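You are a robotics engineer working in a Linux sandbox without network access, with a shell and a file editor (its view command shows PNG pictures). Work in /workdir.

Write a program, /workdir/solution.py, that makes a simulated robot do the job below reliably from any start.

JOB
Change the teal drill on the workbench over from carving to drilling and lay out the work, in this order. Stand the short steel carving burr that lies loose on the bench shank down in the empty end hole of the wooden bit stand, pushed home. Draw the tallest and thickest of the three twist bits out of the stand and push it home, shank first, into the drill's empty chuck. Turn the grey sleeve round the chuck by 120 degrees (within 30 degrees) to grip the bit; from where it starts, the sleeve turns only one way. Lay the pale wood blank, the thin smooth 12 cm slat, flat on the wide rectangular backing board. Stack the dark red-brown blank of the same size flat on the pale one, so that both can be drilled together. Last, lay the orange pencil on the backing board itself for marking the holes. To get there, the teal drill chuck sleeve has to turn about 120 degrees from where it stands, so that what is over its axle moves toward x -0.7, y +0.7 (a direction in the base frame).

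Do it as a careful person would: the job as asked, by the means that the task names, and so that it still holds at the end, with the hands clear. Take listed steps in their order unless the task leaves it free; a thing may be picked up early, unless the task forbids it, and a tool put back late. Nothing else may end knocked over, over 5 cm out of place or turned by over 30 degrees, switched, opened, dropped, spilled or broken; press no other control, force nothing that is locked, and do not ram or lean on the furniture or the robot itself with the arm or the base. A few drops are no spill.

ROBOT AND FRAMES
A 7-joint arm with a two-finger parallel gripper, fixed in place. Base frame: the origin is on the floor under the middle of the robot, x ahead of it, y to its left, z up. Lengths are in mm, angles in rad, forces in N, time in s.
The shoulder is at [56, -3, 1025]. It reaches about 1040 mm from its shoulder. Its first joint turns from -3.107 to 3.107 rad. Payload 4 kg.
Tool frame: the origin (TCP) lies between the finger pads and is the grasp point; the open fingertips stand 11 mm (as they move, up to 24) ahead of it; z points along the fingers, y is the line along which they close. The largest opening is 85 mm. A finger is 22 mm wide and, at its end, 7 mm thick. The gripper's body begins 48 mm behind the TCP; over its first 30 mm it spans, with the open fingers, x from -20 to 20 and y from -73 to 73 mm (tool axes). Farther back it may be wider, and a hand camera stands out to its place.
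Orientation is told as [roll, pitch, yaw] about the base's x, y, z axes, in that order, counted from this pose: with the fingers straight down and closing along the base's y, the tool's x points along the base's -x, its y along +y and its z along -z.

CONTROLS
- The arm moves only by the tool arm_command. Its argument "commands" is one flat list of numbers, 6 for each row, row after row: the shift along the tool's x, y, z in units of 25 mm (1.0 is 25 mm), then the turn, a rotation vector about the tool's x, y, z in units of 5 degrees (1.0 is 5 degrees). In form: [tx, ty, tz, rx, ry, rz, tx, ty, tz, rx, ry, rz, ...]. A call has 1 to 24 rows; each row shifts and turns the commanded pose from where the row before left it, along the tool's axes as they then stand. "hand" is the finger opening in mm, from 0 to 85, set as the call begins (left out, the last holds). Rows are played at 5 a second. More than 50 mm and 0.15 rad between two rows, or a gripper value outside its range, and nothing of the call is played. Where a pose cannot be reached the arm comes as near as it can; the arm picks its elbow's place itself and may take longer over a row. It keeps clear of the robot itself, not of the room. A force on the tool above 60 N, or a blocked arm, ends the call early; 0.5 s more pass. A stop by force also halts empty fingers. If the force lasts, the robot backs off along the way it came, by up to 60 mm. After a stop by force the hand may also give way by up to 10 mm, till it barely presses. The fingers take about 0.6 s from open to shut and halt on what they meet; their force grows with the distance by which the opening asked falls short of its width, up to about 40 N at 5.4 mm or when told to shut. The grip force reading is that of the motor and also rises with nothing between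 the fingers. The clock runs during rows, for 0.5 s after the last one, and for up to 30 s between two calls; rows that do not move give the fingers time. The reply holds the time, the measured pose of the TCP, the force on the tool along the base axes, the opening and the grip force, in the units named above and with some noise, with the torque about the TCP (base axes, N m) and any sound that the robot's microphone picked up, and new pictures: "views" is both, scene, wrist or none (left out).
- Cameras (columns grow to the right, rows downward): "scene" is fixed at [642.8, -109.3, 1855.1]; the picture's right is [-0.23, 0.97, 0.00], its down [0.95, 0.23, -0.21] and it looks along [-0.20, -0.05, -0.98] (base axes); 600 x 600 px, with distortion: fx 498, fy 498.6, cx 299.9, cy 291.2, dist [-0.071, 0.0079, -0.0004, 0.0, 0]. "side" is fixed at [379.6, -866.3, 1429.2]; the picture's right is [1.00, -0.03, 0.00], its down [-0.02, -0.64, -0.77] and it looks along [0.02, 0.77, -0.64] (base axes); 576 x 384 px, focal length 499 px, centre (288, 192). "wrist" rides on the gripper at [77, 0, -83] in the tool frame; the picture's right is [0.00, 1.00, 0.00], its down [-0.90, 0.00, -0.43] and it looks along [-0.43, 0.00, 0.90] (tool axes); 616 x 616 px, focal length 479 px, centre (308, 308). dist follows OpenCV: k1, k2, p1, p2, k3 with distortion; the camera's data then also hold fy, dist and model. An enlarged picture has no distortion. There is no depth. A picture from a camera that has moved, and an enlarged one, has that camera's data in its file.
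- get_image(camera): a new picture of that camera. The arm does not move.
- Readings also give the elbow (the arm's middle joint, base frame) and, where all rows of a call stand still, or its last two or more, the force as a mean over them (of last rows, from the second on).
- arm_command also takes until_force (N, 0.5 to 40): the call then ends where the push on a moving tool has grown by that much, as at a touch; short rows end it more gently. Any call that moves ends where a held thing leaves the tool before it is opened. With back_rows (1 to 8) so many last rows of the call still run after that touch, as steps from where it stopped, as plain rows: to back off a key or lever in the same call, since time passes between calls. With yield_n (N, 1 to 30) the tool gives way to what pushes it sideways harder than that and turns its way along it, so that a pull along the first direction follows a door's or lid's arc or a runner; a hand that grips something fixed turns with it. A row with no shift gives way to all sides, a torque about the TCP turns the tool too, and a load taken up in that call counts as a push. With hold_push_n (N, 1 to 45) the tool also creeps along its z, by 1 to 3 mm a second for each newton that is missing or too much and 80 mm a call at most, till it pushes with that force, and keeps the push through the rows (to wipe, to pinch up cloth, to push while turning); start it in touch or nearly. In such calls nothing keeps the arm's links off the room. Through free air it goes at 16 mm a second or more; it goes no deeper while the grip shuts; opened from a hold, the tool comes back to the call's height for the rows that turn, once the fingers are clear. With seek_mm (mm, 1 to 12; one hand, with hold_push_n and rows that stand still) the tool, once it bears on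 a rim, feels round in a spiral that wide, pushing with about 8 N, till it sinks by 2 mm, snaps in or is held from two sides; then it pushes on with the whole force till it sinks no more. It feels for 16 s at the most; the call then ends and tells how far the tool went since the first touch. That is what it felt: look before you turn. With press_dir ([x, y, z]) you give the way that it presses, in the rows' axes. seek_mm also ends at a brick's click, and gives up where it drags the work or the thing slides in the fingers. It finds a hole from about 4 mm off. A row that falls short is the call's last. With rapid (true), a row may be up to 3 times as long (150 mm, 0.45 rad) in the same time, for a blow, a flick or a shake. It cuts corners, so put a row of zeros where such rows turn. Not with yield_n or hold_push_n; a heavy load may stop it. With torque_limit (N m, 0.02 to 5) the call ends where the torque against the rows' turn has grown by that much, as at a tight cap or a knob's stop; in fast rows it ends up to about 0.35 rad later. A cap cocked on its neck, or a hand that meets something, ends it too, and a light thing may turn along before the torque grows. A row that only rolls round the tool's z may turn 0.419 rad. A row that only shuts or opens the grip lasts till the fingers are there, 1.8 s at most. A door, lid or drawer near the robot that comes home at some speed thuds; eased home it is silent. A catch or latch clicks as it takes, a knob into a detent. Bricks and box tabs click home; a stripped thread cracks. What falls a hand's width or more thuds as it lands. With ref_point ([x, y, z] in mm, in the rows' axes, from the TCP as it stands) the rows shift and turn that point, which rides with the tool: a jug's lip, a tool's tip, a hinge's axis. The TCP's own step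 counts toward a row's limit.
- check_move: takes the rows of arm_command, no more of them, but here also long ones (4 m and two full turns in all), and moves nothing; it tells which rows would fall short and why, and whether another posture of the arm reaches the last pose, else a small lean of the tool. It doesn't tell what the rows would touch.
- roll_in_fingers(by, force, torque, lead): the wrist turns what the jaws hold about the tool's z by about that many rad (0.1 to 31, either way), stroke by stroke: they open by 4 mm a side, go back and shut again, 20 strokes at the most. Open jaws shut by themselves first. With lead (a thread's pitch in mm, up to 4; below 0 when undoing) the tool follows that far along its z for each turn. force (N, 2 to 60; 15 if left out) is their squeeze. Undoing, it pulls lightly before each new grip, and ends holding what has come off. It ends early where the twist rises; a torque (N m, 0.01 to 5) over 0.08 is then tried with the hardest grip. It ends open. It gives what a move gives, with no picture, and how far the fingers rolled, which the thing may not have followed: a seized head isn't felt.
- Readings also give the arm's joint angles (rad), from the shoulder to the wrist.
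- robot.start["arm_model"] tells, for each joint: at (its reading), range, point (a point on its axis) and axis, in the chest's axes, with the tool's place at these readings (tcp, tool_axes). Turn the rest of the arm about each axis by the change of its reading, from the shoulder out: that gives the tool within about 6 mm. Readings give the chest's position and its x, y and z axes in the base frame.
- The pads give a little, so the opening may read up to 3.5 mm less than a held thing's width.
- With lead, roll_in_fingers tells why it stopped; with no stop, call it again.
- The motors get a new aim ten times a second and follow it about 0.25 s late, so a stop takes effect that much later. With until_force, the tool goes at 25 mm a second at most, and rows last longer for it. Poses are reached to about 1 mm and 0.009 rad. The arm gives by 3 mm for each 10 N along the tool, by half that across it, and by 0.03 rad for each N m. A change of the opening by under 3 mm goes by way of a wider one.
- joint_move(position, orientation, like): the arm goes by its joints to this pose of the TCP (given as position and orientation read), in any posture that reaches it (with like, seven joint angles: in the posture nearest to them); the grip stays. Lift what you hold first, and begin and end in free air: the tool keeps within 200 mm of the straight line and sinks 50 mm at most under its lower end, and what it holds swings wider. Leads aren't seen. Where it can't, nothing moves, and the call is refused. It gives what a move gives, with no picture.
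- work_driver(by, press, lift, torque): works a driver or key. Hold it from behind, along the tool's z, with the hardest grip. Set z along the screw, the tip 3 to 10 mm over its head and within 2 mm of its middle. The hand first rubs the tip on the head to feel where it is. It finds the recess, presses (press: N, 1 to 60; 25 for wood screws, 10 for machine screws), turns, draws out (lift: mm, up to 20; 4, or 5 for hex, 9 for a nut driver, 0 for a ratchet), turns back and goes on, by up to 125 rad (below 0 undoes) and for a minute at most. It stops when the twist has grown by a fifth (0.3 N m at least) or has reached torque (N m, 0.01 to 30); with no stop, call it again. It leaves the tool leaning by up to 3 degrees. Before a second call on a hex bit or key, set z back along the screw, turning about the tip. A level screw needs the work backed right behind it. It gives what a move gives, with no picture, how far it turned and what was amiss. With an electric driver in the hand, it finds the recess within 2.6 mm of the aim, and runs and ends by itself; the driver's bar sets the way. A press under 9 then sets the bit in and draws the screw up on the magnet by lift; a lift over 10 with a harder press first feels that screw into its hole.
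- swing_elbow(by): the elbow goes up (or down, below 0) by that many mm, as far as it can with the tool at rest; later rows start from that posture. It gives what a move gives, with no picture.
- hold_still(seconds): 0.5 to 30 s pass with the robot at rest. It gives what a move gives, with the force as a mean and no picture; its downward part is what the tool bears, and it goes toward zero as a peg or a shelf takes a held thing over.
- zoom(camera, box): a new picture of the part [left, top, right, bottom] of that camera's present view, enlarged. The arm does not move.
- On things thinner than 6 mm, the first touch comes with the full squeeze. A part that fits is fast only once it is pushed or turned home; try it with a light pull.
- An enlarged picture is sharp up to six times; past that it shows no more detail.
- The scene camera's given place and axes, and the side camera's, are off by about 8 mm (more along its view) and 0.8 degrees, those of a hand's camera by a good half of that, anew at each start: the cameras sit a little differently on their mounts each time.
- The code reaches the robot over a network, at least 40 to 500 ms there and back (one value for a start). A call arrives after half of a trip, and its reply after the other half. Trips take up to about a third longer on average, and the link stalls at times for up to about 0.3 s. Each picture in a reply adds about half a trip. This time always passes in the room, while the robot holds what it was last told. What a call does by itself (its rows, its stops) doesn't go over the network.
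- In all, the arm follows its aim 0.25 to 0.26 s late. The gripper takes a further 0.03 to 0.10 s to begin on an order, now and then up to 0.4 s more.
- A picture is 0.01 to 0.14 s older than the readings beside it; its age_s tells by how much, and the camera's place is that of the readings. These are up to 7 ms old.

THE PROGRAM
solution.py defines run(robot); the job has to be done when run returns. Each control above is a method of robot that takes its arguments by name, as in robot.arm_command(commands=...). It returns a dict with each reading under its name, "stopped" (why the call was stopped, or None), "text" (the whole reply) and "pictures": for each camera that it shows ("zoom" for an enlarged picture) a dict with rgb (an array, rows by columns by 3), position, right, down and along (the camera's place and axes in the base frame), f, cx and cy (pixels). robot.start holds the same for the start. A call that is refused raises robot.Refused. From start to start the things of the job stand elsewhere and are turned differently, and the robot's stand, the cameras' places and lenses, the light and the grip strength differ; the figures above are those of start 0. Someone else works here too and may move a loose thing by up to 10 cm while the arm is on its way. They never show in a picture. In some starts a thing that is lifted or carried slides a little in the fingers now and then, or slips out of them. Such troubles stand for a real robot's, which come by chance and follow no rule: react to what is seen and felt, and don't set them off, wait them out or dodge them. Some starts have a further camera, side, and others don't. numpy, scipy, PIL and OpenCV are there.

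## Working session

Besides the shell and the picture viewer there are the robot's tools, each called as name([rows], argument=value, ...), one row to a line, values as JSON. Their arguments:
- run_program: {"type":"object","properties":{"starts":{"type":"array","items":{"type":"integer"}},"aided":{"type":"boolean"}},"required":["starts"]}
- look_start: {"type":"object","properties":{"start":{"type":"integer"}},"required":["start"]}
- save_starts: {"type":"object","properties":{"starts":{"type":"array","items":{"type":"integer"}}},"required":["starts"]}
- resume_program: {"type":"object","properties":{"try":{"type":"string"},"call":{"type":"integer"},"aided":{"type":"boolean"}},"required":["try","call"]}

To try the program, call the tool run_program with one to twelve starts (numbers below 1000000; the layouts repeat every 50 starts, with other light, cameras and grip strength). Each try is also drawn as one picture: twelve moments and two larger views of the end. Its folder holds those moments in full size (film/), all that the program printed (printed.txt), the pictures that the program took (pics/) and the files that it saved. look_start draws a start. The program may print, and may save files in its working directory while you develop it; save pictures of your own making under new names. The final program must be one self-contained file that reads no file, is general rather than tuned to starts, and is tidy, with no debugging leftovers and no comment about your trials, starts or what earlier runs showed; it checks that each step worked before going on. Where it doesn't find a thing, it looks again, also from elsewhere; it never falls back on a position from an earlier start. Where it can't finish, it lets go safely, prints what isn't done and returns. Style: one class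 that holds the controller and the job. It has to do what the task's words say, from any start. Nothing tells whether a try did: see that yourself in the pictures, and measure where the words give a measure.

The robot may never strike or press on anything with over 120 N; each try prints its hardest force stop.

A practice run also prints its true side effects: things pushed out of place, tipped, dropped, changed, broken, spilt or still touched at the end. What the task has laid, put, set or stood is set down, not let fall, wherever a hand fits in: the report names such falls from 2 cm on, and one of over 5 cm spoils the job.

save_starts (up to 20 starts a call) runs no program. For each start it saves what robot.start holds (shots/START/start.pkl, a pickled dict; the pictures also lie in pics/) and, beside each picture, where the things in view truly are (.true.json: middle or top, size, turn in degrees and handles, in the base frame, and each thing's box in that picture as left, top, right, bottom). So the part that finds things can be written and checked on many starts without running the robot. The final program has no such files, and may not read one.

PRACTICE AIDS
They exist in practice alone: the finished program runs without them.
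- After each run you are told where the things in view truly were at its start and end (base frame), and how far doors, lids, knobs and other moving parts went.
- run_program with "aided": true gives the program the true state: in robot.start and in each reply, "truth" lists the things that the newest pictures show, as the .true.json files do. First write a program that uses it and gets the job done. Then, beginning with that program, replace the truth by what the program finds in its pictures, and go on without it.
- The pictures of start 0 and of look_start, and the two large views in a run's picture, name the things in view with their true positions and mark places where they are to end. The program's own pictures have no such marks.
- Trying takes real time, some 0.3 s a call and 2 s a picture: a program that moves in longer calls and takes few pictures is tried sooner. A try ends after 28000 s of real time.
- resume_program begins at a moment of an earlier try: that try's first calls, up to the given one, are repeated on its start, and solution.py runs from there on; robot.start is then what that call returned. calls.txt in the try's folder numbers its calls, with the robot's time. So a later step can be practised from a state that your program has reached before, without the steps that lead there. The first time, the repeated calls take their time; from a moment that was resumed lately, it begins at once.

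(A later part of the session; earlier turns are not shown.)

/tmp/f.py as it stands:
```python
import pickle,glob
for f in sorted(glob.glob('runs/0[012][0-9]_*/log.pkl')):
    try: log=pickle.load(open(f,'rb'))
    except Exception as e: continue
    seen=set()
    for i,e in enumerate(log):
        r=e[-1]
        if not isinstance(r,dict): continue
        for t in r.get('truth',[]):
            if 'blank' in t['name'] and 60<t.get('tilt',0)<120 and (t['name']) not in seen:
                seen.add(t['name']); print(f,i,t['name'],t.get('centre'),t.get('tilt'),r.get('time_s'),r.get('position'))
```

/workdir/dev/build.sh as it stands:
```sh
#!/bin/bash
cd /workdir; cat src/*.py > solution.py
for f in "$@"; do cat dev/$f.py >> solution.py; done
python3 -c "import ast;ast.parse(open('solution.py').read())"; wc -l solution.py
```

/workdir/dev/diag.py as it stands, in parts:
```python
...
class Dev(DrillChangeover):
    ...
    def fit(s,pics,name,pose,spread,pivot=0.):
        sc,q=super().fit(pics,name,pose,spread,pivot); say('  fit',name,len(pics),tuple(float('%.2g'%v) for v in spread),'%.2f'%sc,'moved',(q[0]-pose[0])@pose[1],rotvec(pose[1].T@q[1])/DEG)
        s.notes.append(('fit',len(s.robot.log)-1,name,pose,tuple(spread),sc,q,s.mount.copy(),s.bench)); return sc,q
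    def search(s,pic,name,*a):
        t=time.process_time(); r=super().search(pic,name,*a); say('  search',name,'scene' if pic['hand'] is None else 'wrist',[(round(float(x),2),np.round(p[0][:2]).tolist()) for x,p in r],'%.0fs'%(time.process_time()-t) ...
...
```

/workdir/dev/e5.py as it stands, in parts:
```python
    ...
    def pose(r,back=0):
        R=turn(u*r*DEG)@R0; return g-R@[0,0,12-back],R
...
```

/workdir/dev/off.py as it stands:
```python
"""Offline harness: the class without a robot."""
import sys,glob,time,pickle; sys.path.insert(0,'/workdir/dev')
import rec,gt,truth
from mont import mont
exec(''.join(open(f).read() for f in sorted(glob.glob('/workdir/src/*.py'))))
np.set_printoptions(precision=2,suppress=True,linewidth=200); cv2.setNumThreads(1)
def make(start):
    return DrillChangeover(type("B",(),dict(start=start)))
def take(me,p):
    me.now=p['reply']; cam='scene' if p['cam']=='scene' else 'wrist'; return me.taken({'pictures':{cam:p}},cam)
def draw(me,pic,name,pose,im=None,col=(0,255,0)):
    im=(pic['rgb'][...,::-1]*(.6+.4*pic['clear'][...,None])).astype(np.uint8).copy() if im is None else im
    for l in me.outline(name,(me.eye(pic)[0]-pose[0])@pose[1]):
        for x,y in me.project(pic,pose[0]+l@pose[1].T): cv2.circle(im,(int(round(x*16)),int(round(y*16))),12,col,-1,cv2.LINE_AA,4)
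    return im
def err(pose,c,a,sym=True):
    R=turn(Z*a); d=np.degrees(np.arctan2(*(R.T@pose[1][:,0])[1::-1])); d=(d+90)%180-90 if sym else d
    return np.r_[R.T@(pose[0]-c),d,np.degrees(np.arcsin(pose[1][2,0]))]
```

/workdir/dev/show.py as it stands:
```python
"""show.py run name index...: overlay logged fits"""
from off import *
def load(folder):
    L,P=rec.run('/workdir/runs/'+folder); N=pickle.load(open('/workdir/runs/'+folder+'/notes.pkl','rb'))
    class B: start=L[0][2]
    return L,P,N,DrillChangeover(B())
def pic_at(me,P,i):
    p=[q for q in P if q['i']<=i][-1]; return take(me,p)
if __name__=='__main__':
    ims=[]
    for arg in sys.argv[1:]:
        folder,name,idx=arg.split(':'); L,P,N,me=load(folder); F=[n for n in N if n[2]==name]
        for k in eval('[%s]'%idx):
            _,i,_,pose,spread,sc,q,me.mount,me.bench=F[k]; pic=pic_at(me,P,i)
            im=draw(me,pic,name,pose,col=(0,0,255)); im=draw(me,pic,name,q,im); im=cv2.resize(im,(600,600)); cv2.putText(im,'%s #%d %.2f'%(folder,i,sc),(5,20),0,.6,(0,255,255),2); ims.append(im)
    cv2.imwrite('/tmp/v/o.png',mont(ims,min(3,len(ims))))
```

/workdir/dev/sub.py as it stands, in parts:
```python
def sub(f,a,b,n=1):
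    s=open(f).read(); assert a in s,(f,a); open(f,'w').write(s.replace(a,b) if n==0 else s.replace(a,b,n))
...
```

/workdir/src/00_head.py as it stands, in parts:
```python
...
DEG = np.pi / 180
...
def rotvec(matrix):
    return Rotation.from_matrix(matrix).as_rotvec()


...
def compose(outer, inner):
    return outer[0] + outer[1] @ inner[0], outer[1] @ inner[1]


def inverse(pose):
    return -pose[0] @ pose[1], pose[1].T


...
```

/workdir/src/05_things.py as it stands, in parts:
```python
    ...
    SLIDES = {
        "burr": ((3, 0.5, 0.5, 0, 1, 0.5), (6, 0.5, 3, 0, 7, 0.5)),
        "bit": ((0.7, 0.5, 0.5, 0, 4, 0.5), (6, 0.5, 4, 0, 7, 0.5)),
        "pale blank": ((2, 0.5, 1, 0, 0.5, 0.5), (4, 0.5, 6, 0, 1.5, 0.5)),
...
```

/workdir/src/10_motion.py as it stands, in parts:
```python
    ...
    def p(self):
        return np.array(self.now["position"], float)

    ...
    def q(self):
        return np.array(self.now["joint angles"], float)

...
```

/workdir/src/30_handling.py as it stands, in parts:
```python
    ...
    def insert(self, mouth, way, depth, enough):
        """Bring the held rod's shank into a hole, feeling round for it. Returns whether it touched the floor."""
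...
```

View /tmp/v/o.png

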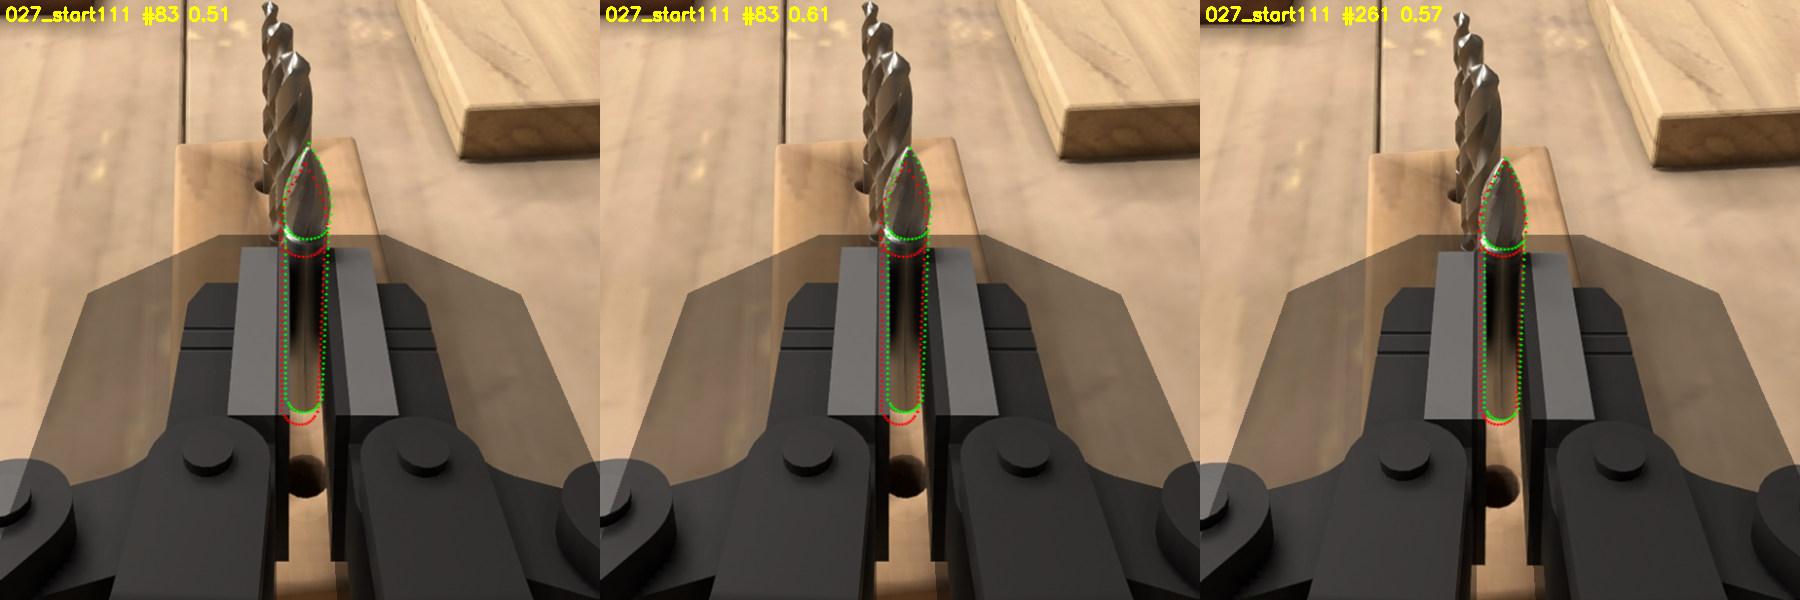

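```bash
cd /workdir; grep -H '^LOAD' runs/*/diag.txt | python3 -c "
import sys,re
import numpy as np
for l in sys.stdin:
    m=re.search(r'LOAD (\w+(?: blank)?) was \[([^\]]*)\]',l)
    if not m: continue
    v=np.array(m.group(2).split(),float)
    n=re.search(r'NOW \[([^\]]*)\]',l)
    w=np.array(n.group(1).split(),float) if n else v
    if (m.group(1) in('burr','bit') and max(np.abs(v).max(),np.abs(w).max())>2.5) or max(np.abs(v).max(),np.abs(w).max())>4: print(l.strip().replace('runs/','').replace('/diag.txt',''))
"; grep -H '^SETBACK' runs/0{19,2}*/diag.txt | sed 's/runs\///;s/\/diag.txt//' | grep -v "^02[1-5]_start6:" | head -70
```

```text
010_start0:LOAD burr was [-3.1 -0.4 -0.1] (#75)
010_start6:LOAD pencil was [18.4 -0.1 -0.1] yaw 0.0 tilt 0 (#294)
013_start14:LOAD bit was [-0.5 -0.4  1.4] (#136) NOW [-3.7 -0.4 -2.6] (#136)
013_start14:LOAD dark blank was [-2.8  0.5  5.4] yaw -0.3 tilt 1 (#292) NOW [ 0.   0.2 -1.6] yaw -0.3 tilt 1 (#292)
013_start14:LOAD pencil was [ 8.8 -0.3  0.1] yaw 0.1 tilt 1 (#346)
013_start17:LOAD dark blank was [ 2.2 -0.2  9.4] yaw -0.1 tilt 1 (#308) NOW [ 0.9  0.3 -1.7] yaw 0.3 tilt 1 (#308)
013_start17:LOAD pencil was [12.7 -0.4  2.7] yaw 0.9 tilt 27 (#339)
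013_start30:LOAD pencil was [ 9.5 -0.4 -0.2] yaw 0.0 tilt 64 (#422)
013_start39:LOAD pencil was [-8.5  0.1 -0.2] yaw 0.0 tilt 1 (#355)
013_start4:LOAD pencil was [ 9.6  0.3 -0.1] yaw 0.3 tilt 0 (#375)
013_start7:LOAD pencil was [10.4  2.6  9.6] yaw -5.9 tilt 27 (#370) NOW [9.8 0.2 4.2] yaw -0.7 tilt 27 (#370)
014_start1:LOAD pencil was [-9.3 -0.1  0.8] yaw 0.1 tilt 0 (#294) NOW [-9.2 -0.1  0.6] yaw 0.0 tilt 0 (#294)
014_start2:LOAD pencil was [-9.7  0.   0.4] yaw -0.3 tilt 1 (#291) NOW [-9.5  0.3  0.5] yaw -0.2 tilt 1 (#291)
014_start20:LOAD pencil was [-9.   0.2  0.4] yaw 0.1 tilt 0 (#285) NOW [-9.1  0.6  0.3] yaw 0.0 tilt 0 (#285)
014_start22:LOAD pale blank was [-1.   0.   7.2] yaw 0.2 tilt 1 (#461) NOW [-1.1 -0.1 -1.4] yaw 0.2 tilt 1 (#461)
014_start22:LOAD pencil was [-8.9  0.4 -0.2] yaw 0.2 tilt 0 (#516) NOW [-8.5  0.8 -0.3] yaw 0.4 tilt 0 (#516)
014_start27:LOAD dark blank was [-0.7  0.1  5.2] yaw 0.1 tilt 0 (#268) NOW [-1. -0. -1.] yaw 0.0 tilt 0 (#268)
014_start27:LOAD pencil was [-8.7  0.  -0. ] yaw 0.0 tilt 1 (#296) NOW [-9.1  0.3 -0.1] yaw -0.0 tilt 1 (#296)
014_start31:LOAD pencil was [ 8.1 -0.3 -0.3] yaw 0.2 tilt 0 (#309) NOW [ 8.8 -0.1  0. ] yaw 0.2 tilt 0 (#309)
014_start36:LOAD pencil was [-8.2 -0.2  0.3] yaw 0.1 tilt 0 (#312) NOW [-8.5 -0.1  0.3] yaw 0.0 tilt 0 (#312)
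014_start37:LOAD pencil was [ 9.2 -0.3  0.6] yaw -0.3 tilt 0 (#335) NOW [ 8.9 -0.2  0.7] yaw -0.4 tilt 0 (#335)
014_start57:LOAD pale blank was [-0.2  0.5  4.6] yaw 0.0 tilt 0 (#245) NOW [0.5 0.3 0. ] yaw -0.0 tilt 0 (#245)
014_start57:LOAD pencil was [7.3 0.2 4.1] yaw -1.0 tilt 33 (#303) NOW [ 5.3 -0.3 -0.7] yaw -0.9 tilt 33 (#303)
014_start80:LOAD pencil was [ 7.5 -0.6 -0.2] yaw -1.2 tilt 60 (#314) NOW [ 8.4  0.1 -0.2] yaw -0.1 tilt 60 (#314)
016_start11:LOAD pencil was [-10.7   0.2   0.4] yaw 0.1 tilt 180 (#409) NOW [-9.7  0.8 -0. ] yaw -0.2 tilt 180 (#409)
016_start12:LOAD pencil was [10.5 -0.1  0.1] yaw -0.1 tilt 179 (#304) NOW [ 9.6 -0.2  0.4] yaw -0.4 tilt 179 (#304)
016_start15:LOAD pencil was [-7.6 -0.1 -0.1] yaw 0.2 tilt 27 (#304) NOW [-8.5 -0.7 -0.2] yaw -0.4 tilt 27 (#304)
020_start16:LOAD pencil was [ 8.7 -0.3  0.2] yaw 0.2 tilt 0 (#206) NOW [ 9.1 -0.1  0.1] yaw 0.1 tilt 0 (#206)
020_start6:LOAD pencil was [-8.8  0.6  0.2] yaw -0.0 tilt 1 (#164) NOW [-8.3  0.6 -0.2] yaw 0.1 tilt 1 (#164)
021_start18:LOAD pencil was [ 8.9 -0.2  1. ] yaw -0.3 tilt 0 (#211) NOW [ 9.3 -0.3  0.6] yaw 0.1 tilt 0 (#211)
021_start6:LOAD pencil was [8.9 0.4 0.4] yaw -0.1 tilt 0 (#220) NOW [7.9 0.8 0.2] yaw -0.3 tilt 0 (#220)
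024_start6:LOAD pencil was [-10.3  -0.    7.4] yaw -1.3 tilt 91 (#268) NOW [-10.    0.1   1.2] yaw -0.4 tilt 91 (#268)
026_start50:LOAD pencil was [10.   0.1  0.5] yaw 0.1 tilt 0 (#330) NOW [9.3 0.3 0.4] yaw 0.0 tilt 0 (#330)
026_start53:LOAD pencil was [ 8.7 -0.6  0.5] yaw 0.0 tilt 1 (#326) NOW [ 8.4 -0.4  0.5] yaw 0.2 tilt 1 (#326)
026_start69:LOAD pencil was [ 9.5 -0.4  0.2] yaw 0.1 tilt 0 (#349) NOW [ 7.9 -0.4  0.1] yaw 0.2 tilt 0 (#349)
026_start71:LOAD pencil was [ 8.7 -0.1  0.2] yaw 0.1 tilt 0 (#1703) NOW [8.6 0.  0.3] yaw -0.0 tilt 0 (#1703)
026_start73:LOAD pencil was [-9.1  0.7 -1.1] yaw 0.2 tilt 1 (#342) NOW [-9.2  0.3 -1.3] yaw 0.5 tilt 1 (#342)
026_start74:LOAD pencil was [7.6 0.4 0. ] yaw -0.8 tilt 1 (#328) NOW [ 8.4  0.4 -0.2] yaw -0.3 tilt 1 (#328)
026_start75:LOAD pencil was [ 8.5 -0.3  0.8] yaw 0.2 tilt 0 (#369) NOW [ 9.3 -0.2  0.7] yaw 0.2 tilt 0 (#369)
026_start76:LOAD pencil was [-8.5 -0.4 -0.4] yaw 0.2 tilt 4 (#330) NOW [-9.3 -0.8 -0.4] yaw -0.2 tilt 4 (#330)
026_start82:LOAD pencil was [-9.4  0.  -0.4] yaw 0.0 tilt 0 (#329) NOW [-9.8 -0.  -0.3] yaw 0.2 tilt 0 (#329)
026_start83:LOAD pencil was [9.4 0.2 0.4] yaw 0.1 tilt 0 (#339) NOW [9.6 0.3 0.5] yaw 0.0 tilt 0 (#339)
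027_start103:LOAD pencil was [-8.3  0.  -0.5] yaw 1.1 tilt 33 (#369) NOW [-8.8 -0.5 -0.4] yaw 0.3 tilt 33 (#369)
027_start103:LOAD pencil was [-8.8 -0.3  0.6] yaw -0.0 tilt 120 (#427) NOW [-8.7 -0.7  0.6] yaw 0.2 tilt 120 (#427)
027_start111:LOAD burr was [-0.9 -0.   0.2] (#83) NOW [-3.6 -1.  -6.1] (#83)
027_start111:LOAD pencil was [9.1 0.4 1.6] yaw 0.1 tilt 0 (#502) NOW [9.6 0.  1.7] yaw -0.2 tilt 0 (#502)
027_start117:LOAD pencil was [10.7 -0.7  0.4] yaw 2.0 tilt 0 (#375) NOW [ 9.9 -0.3  0.7] yaw 0.1 tilt 0 (#375)
027_start125:LOAD pencil was [9.4 0.  0.6] yaw -0.4 tilt 1 (#329) NOW [ 9.5 -0.3  0.7] yaw -0.5 tilt 1 (#329)
027_start138:LOAD pencil was [ 9.  -0.3  0.7] yaw 0.8 tilt 1 (#372) NOW [ 8.7 -0.3  0.5] yaw 0.2 tilt 1 (#372)
027_start71:LOAD pencil was [-10.    0.3   0.3] yaw -0.1 tilt 2 (#360) NOW [-9.3  0.4  0.1] yaw -0.2 tilt 2 (#360)
027_start78:LOAD pencil was [7.9 0.7 0.7] yaw -0.1 tilt 0 (#364) NOW [8.6 0.8 0.5] yaw -0.4 tilt 0 (#364)
027_start79:LOAD pencil was [-9.1  0.2  0.4] yaw -0.1 tilt 0 (#371) NOW [-8.8  0.2  0.4] yaw -0.0 tilt 0 (#371)
027_start84:LOAD pencil was [ 9.7 -0.4  0.9] yaw -0.0 tilt 2 (#349) NOW [10.3 -0.8  0.8] yaw -0.2 tilt 2 (#349)
027_start88:LOAD pencil was [-9.  -0.1 -0.2] yaw -0.2 tilt 0 (#323) NOW [-8.9 -0.  -0.2] yaw -0.2 tilt 0 (#323)
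020_start16:SETBACK the pale blank is no longer where it was
020_start16:SETBACK lay_pencil the fingers met something beside the pencil
020_start16:SETBACK lay_pencil the fingers met something beside the pencil
020_start16:SETBACK lay_pencil the fingers met something beside the pencil
020_start16:SETBACK lay_pencil the fingers met something beside the pencil
020_start16:SETBACK lay_pencil the fingers met something beside the pencil
020_start16:SETBACK lay_pencil the fingers met something beside the pencil
020_start16:SETBACK lay_pencil the fingers met something beside the pencil
020_start16:SETBACK lay_pencil the fingers met something beside the pencil
020_start16:SETBACK lay_pencil the fingers met something beside the pencil
020_start6:SETBACK lay_pencil the fingers met something beside the pencil
020_start6:SETBACK lay_pencil the fingers met something beside the pencil
020_start6:SETBACK lay_pencil the fingers met something beside the pencil
020_start6:SETBACK lay_pencil the fingers met something beside the pencil
020_start6:SETBACK lay_pencil the fingers met something beside the pencil
020_start6:SETBACK lay_pencil the fingers met something beside the pencil
020_start6:SETBACK lay_pencil the fingers met something beside the pencil
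020_start6:SETBACK lay_pencil the fingers met something beside the pencil
020_start6:SETBACK lay_pencil the fingers met something beside the pencil
026_start71:SETBACK chuck_bit the bit does not go into its hole
026_start71:SETBACK chuck_bit the bit does not go into its hole
026_start71:SETBACK chuck_bit the bit missed the chuck
026_start71:SETBACK chuck_bit the bit is no longer where it was
026_start71:SETBACK chuck_bit the bit is no longer where it was
026_start71:SETBACK lay_pale the pale blank is no longer where it was
026_start75:SETBACK lay_pale the pale blank is no longer where it was
027_start103:SETBACK stack_dark the dark blank is no longer where it was
027_start103:SETBACK lay_pencil the pencil slipped out of the fingers
027_start111:SETBACK stand_burr the burr does not go into its hole
027_start117:SETBACK lay_pale the pale blank is no longer where it was
027_start138:SETBACK stack_dark the dark blank is no longer where it was
027_start71:SETBACK lay_pale the pale blank is no longer where it was
027_start78:SETBACK stack_dark the dark blank is no longer where it was
027_start79:SETBACK lay_pale the pale blank is no longer where it was
```

```bash
cd /workdir/dev; export OMP_NUM_THREADS=1; cat > /tmp/t.py <<'E'
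import sys; sys.path.insert(0,'/workdir/dev')
from show import *
import os
for folder in sorted(glob.glob('/workdir/runs/02[67]_*'))[int(sys.argv[1])::2]:
    f=os.path.basename(folder)
    try: L,P,N,me=load(f)
    except Exception as e: print(f,'skip'); continue
    for name,sp0,sp1 in(('burr',(3,.5,.5,0,1,.5),(6,.5,.7,0,7,.5)),('shank',(.7,.5,.5,0,4,.5),(6,.5,1.5,0,7,.5))):
        for n in N:
            if n[2]==name and tuple(n[4])==sp0:
                _,i,_,pose,spread,sc,q,me.mount,me.bench=n; pic=pic_at(me,P,i)
                seat=compose(inverse(me.hand),pose); pivot=(Z*18-seat[0])@seat[1][:,0]
                s1,q1=me.fit([pic],name,pose,sp1,pivot)
                print(f,name,'%.2f %.2f gain %.2f'%(sc,s1,s1-sc),(q[0]-pose[0])@pose[1],(q1[0]-pose[0])@pose[1],rotvec(pose[1].T@q1[1])/DEG,flush=True)
E
python3 /tmp/t.py 0 > /tmp/a.txt & python3 /tmp/t.py 1 > /tmp/b.txt; wait; cat /tmp/a.txt /tmp/b.txt | sort -k2,2 -s
```

```text
026_start50 burr 0.69 0.69 gain 0.01 [ 1.41 -0.02 -0.17] [ 1.54 -0.02  0.01] [-0.   -1.14 -0.01]
026_start69 burr 0.65 0.66 gain 0.02 [ 0.52  0.15 -0.08] [0.67 0.18 0.14] [-0.  -1.2  0.4]
026_start73 burr 0.72 0.73 gain 0.01 [ 1.74 -0.08 -0.22] [ 1.83 -0.06 -0.08] [-0.   -0.96  0.18]
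026_start75 burr 0.71 0.72 gain 0.01 [ 2.13 -0.26 -0.26] [ 1.99 -0.25 -0.38] [-0.   -0.73 -0.29]
026_start82 burr 0.74 0.74 gain 0.00 [ 1.98  1.23 -0.05] [ 1.92  1.24 -0.11] [0.   0.45 0.1 ]
027_start103 burr 0.56 0.58 gain 0.02 [ 1.   -0.05 -0.24] [ 0.83 -0.05 -0.27] [-0.   -1.41 -0.02]
027_start117 burr 0.71 0.72 gain 0.02 [ 2.42 -0.3  -0.23] [ 2.32 -0.3  -0.36] [ 0.    0.52 -0.1 ]
027_start138 burr 0.58 0.59 gain 0.02 [ 1.02  0.22 -0.06] [1.25 0.28 0.1 ] [-0.    0.33  0.11]
027_start78 burr 0.69 0.71 gain 0.01 [ 1.52  0.06 -0.16] [ 1.44  0.05 -0.28] [-0.    0.24 -0.07]
027_start84 burr 0.51 0.53 gain 0.02 [ 3.07  0.29 -0.33] [ 3.01  0.33 -0.4 ] [-0.    0.22 -0.63]
026_start53 burr 0.60 0.60 gain 0.01 [ 1.04  0.63 -0.13] [ 0.62  0.64 -0.46] [-0.   -0.29 -0.1 ]
026_start71 burr 0.63 0.64 gain 0.00 [ 2.76 -0.08 -0.35] [ 2.56 -0.1  -0.54] [-0.   -0.5   0.25]
026_start74 burr 0.73 0.73 gain -0.00 [ 1.99  0.2  -0.23] [ 2.17  0.21 -0.07] [-0.   -1.69 -0.01]
026_start76 burr 0.67 0.67 gain 0.01 [ 0.45 -0.13 -0.06] [ 0.36 -0.11 -0.09] [ 0.   -0.63  0.07]
026_start83 burr 0.71 0.72 gain 0.01 [-0.01  0.39  0.04] [-0.03  0.41  0.08] [ 0.   -0.26 -0.11]
027_start111 burr 0.51 0.52 gain 0.01 [ 3.22 -0.53 -0.08] [ 2.58 -0.75 -0.72] [0.   0.4  0.69]
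027_start111 burr 0.53 0.54 gain 0.00 [0.74 0.2  0.05] [0.96 0.21 0.26] [-0.   -0.83  0.23]
027_start125 burr 0.57 0.59 gain 0.02 [ 2.07 -0.01 -0.07] [ 2.2  -0.07  0.03] [-0.    0.5  -0.32]
027_start71 burr 0.61 0.61 gain 0.00 [ 1.93 -0.61 -0.46] [ 1.77 -0.61 -0.58] [-0.   -0.52  0.45]
027_start79 burr 0.55 0.58 gain 0.03 [ 2.15  0.07 -0.03] [2.3  0.21 0.07] [0.   0.19 0.08]
027_start88 burr 0.71 0.72 gain 0.01 [ 0.53 -0.22  0.01] [ 0.21 -0.22 -0.29] [-0.    1.14 -0.21]
026_start50 shank 0.79 0.79 gain 0.00 [-1.22 -0.12 -0.26] [-1.46 -0.13 -0.53] [-0.   -0.72  0.12]
026_start69 shank 0.78 0.78 gain 0.00 [-1.49  0.1  -0.37] [-1.76  0.1  -0.76] [-0.   -1.02  0.12]
026_start73 shank 0.79 0.79 gain 0.00 [-1.34 -0.5  -0.21] [-1.56 -0.51 -0.52] [ 0.   -0.69  0.11]
026_start75 shank 0.72 0.72 gain 0.00 [-1.1   0.03 -0.3 ] [-1.28  0.02 -0.55] [ 0.   -0.78  0.17]
026_start82 shank 0.76 0.76 gain 0.01 [-2.03 -0.05  0.1 ] [-2.39 -0.07 -0.28] [-0.   -0.65  0.07]
027_start103 shank 0.74 0.75 gain 0.00 [-0.83 -0.17 -1.13] [-1.2  -0.2  -1.74] [ 0.   -1.87  0.05]
027_start117 shank 0.73 0.74 gain 0.01 [-1.98  0.13  0.14] [-2.42  0.16 -0.4 ] [-0.   -0.47  0.18]
027_start138 shank 0.70 0.70 gain 0.01 [-1.04  0.02 -0.48] [-1.58  0.04 -1.27] [ 0.   -0.82  0.01]
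027_start78 shank 0.73 0.73 gain 0.00 [-0.91  0.05 -0.41] [-1.1   0.05 -0.7 ] [-0.   -0.89  0.14]
027_start84 shank 0.69 0.71 gain 0.01 [-1.32 -0.26 -0.  ] [-1.77 -0.3  -0.46] [-0.   -0.57  0.13]
026_start53 shank 0.68 0.69 gain 0.00 [-1.54 -0.76 -0.12] [-1.85 -0.77 -0.54] [ 0.   -0.65  0.15]
026_start71 shank 0.64 0.65 gain 0.01 [-1.95 -0.04 -0.01] [-2.27 -0.   -0.35] [ 0.   -0.84  0.28]
026_start71 shank 0.47 0.47 gain 0.00 [ 0.45 -0.52  1.21] [ 0.49 -0.51  1.75] [-0.    1.52  0.19]
026_start71 shank 0.48 0.48 gain -0.00 [ 0.28 -0.05 -1.39] [ 2.37 -0.62  1.14] [-0.    0.42  0.2 ]
026_start71 shank 0.43 0.35 gain -0.08 [ 0.25 -0.39 -0.39] [ 7.2  -0.37  0.93] [0.   1.87 0.01]
026_start74 shank 0.74 0.74 gain 0.00 [-1.44 -0.69  0.12] [-1.56 -0.7  -0.04] [ 0.   -0.26  0.21]
026_start76 shank 0.70 0.70 gain 0.00 [-1.11 -0.   -0.27] [-1.35 -0.01 -0.63] [ 0.   -0.64  0.03]
026_start83 shank 0.76 0.76 gain 0.00 [-1.49 -0.17  0.11] [-1.73 -0.18 -0.14] [ 0.   -0.29  0.05]
027_start111 shank 0.75 0.75 gain 0.00 [-1.9  -0.16  0.05] [-2.26 -0.16 -0.38] [ 0.   -0.59  0.01]
027_start125 shank 0.72 0.72 gain 0.00 [-1.64  0.06  0.01] [-1.84  0.06 -0.2 ] [-0.   -0.49 -0.08]
027_start71 shank 0.71 0.71 gain 0.00 [-2.06 -0.29  0.05] [-2.44 -0.28 -0.43] [-0.   -0.67  0.13]
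027_start79 shank 0.70 0.70 gain 0.00 [-1.2  -0.41 -0.1 ] [-1.49 -0.39 -0.51] [-0.   -0.53  0.22]
027_start88 shank 0.71 0.71 gain 0.00 [-1.47 -0.08 -0.15] [-1.73 -0.1  -0.53] [-0.   -0.59 -0.01]
026_start78 skip
026_start79 skip
```

```bash
cd /workdir/dev; cat sub.py; cat > /tmp/p.py <<'E'
from sub import *
sub(T,'(6, 0.5, 3, 0, 7, 0.5)),','(6, 0.5, 0.7, 0, 7, 0.5)),')
sub(T,'(6, 0.5, 4, 0, 7, 0.5)),','(6, 0.5, 1.5, 0, 7, 0.5)),')
E
python3 -c "import sys;sys.path.insert(0,'.');exec(open('/tmp/p.py').read())"; cd ..; dev/build.sh diag; awk 'length>120{print FILENAME": "FNR": "length}' src/*.py; ls runs | sed 's/.*_start//' | sort -n | uniq | tr '\n' ' '
```

```text
def sub(f,a,b,n=1):
    s=open(f).read(); assert a in s,(f,a); open(f,'w').write(s.replace(a,b) if n==0 else s.replace(a,b,n))
H,T,M,V,L,D,J=['/workdir/src/'+x+'.py' for x in ('00_head','05_things','10_motion','20_vision','25_looking','30_handling','40_job')]
1305 solution.py
0 1 2 3 4 5 6 7 8 9 10 11 12 13 14 15 16 17 18 20 22 27 30 31 35 36 37 39 50 53 57 69 71 72 73 74 75 76 78 79 80 82 83 84 88 103 111 117 125 138 
```

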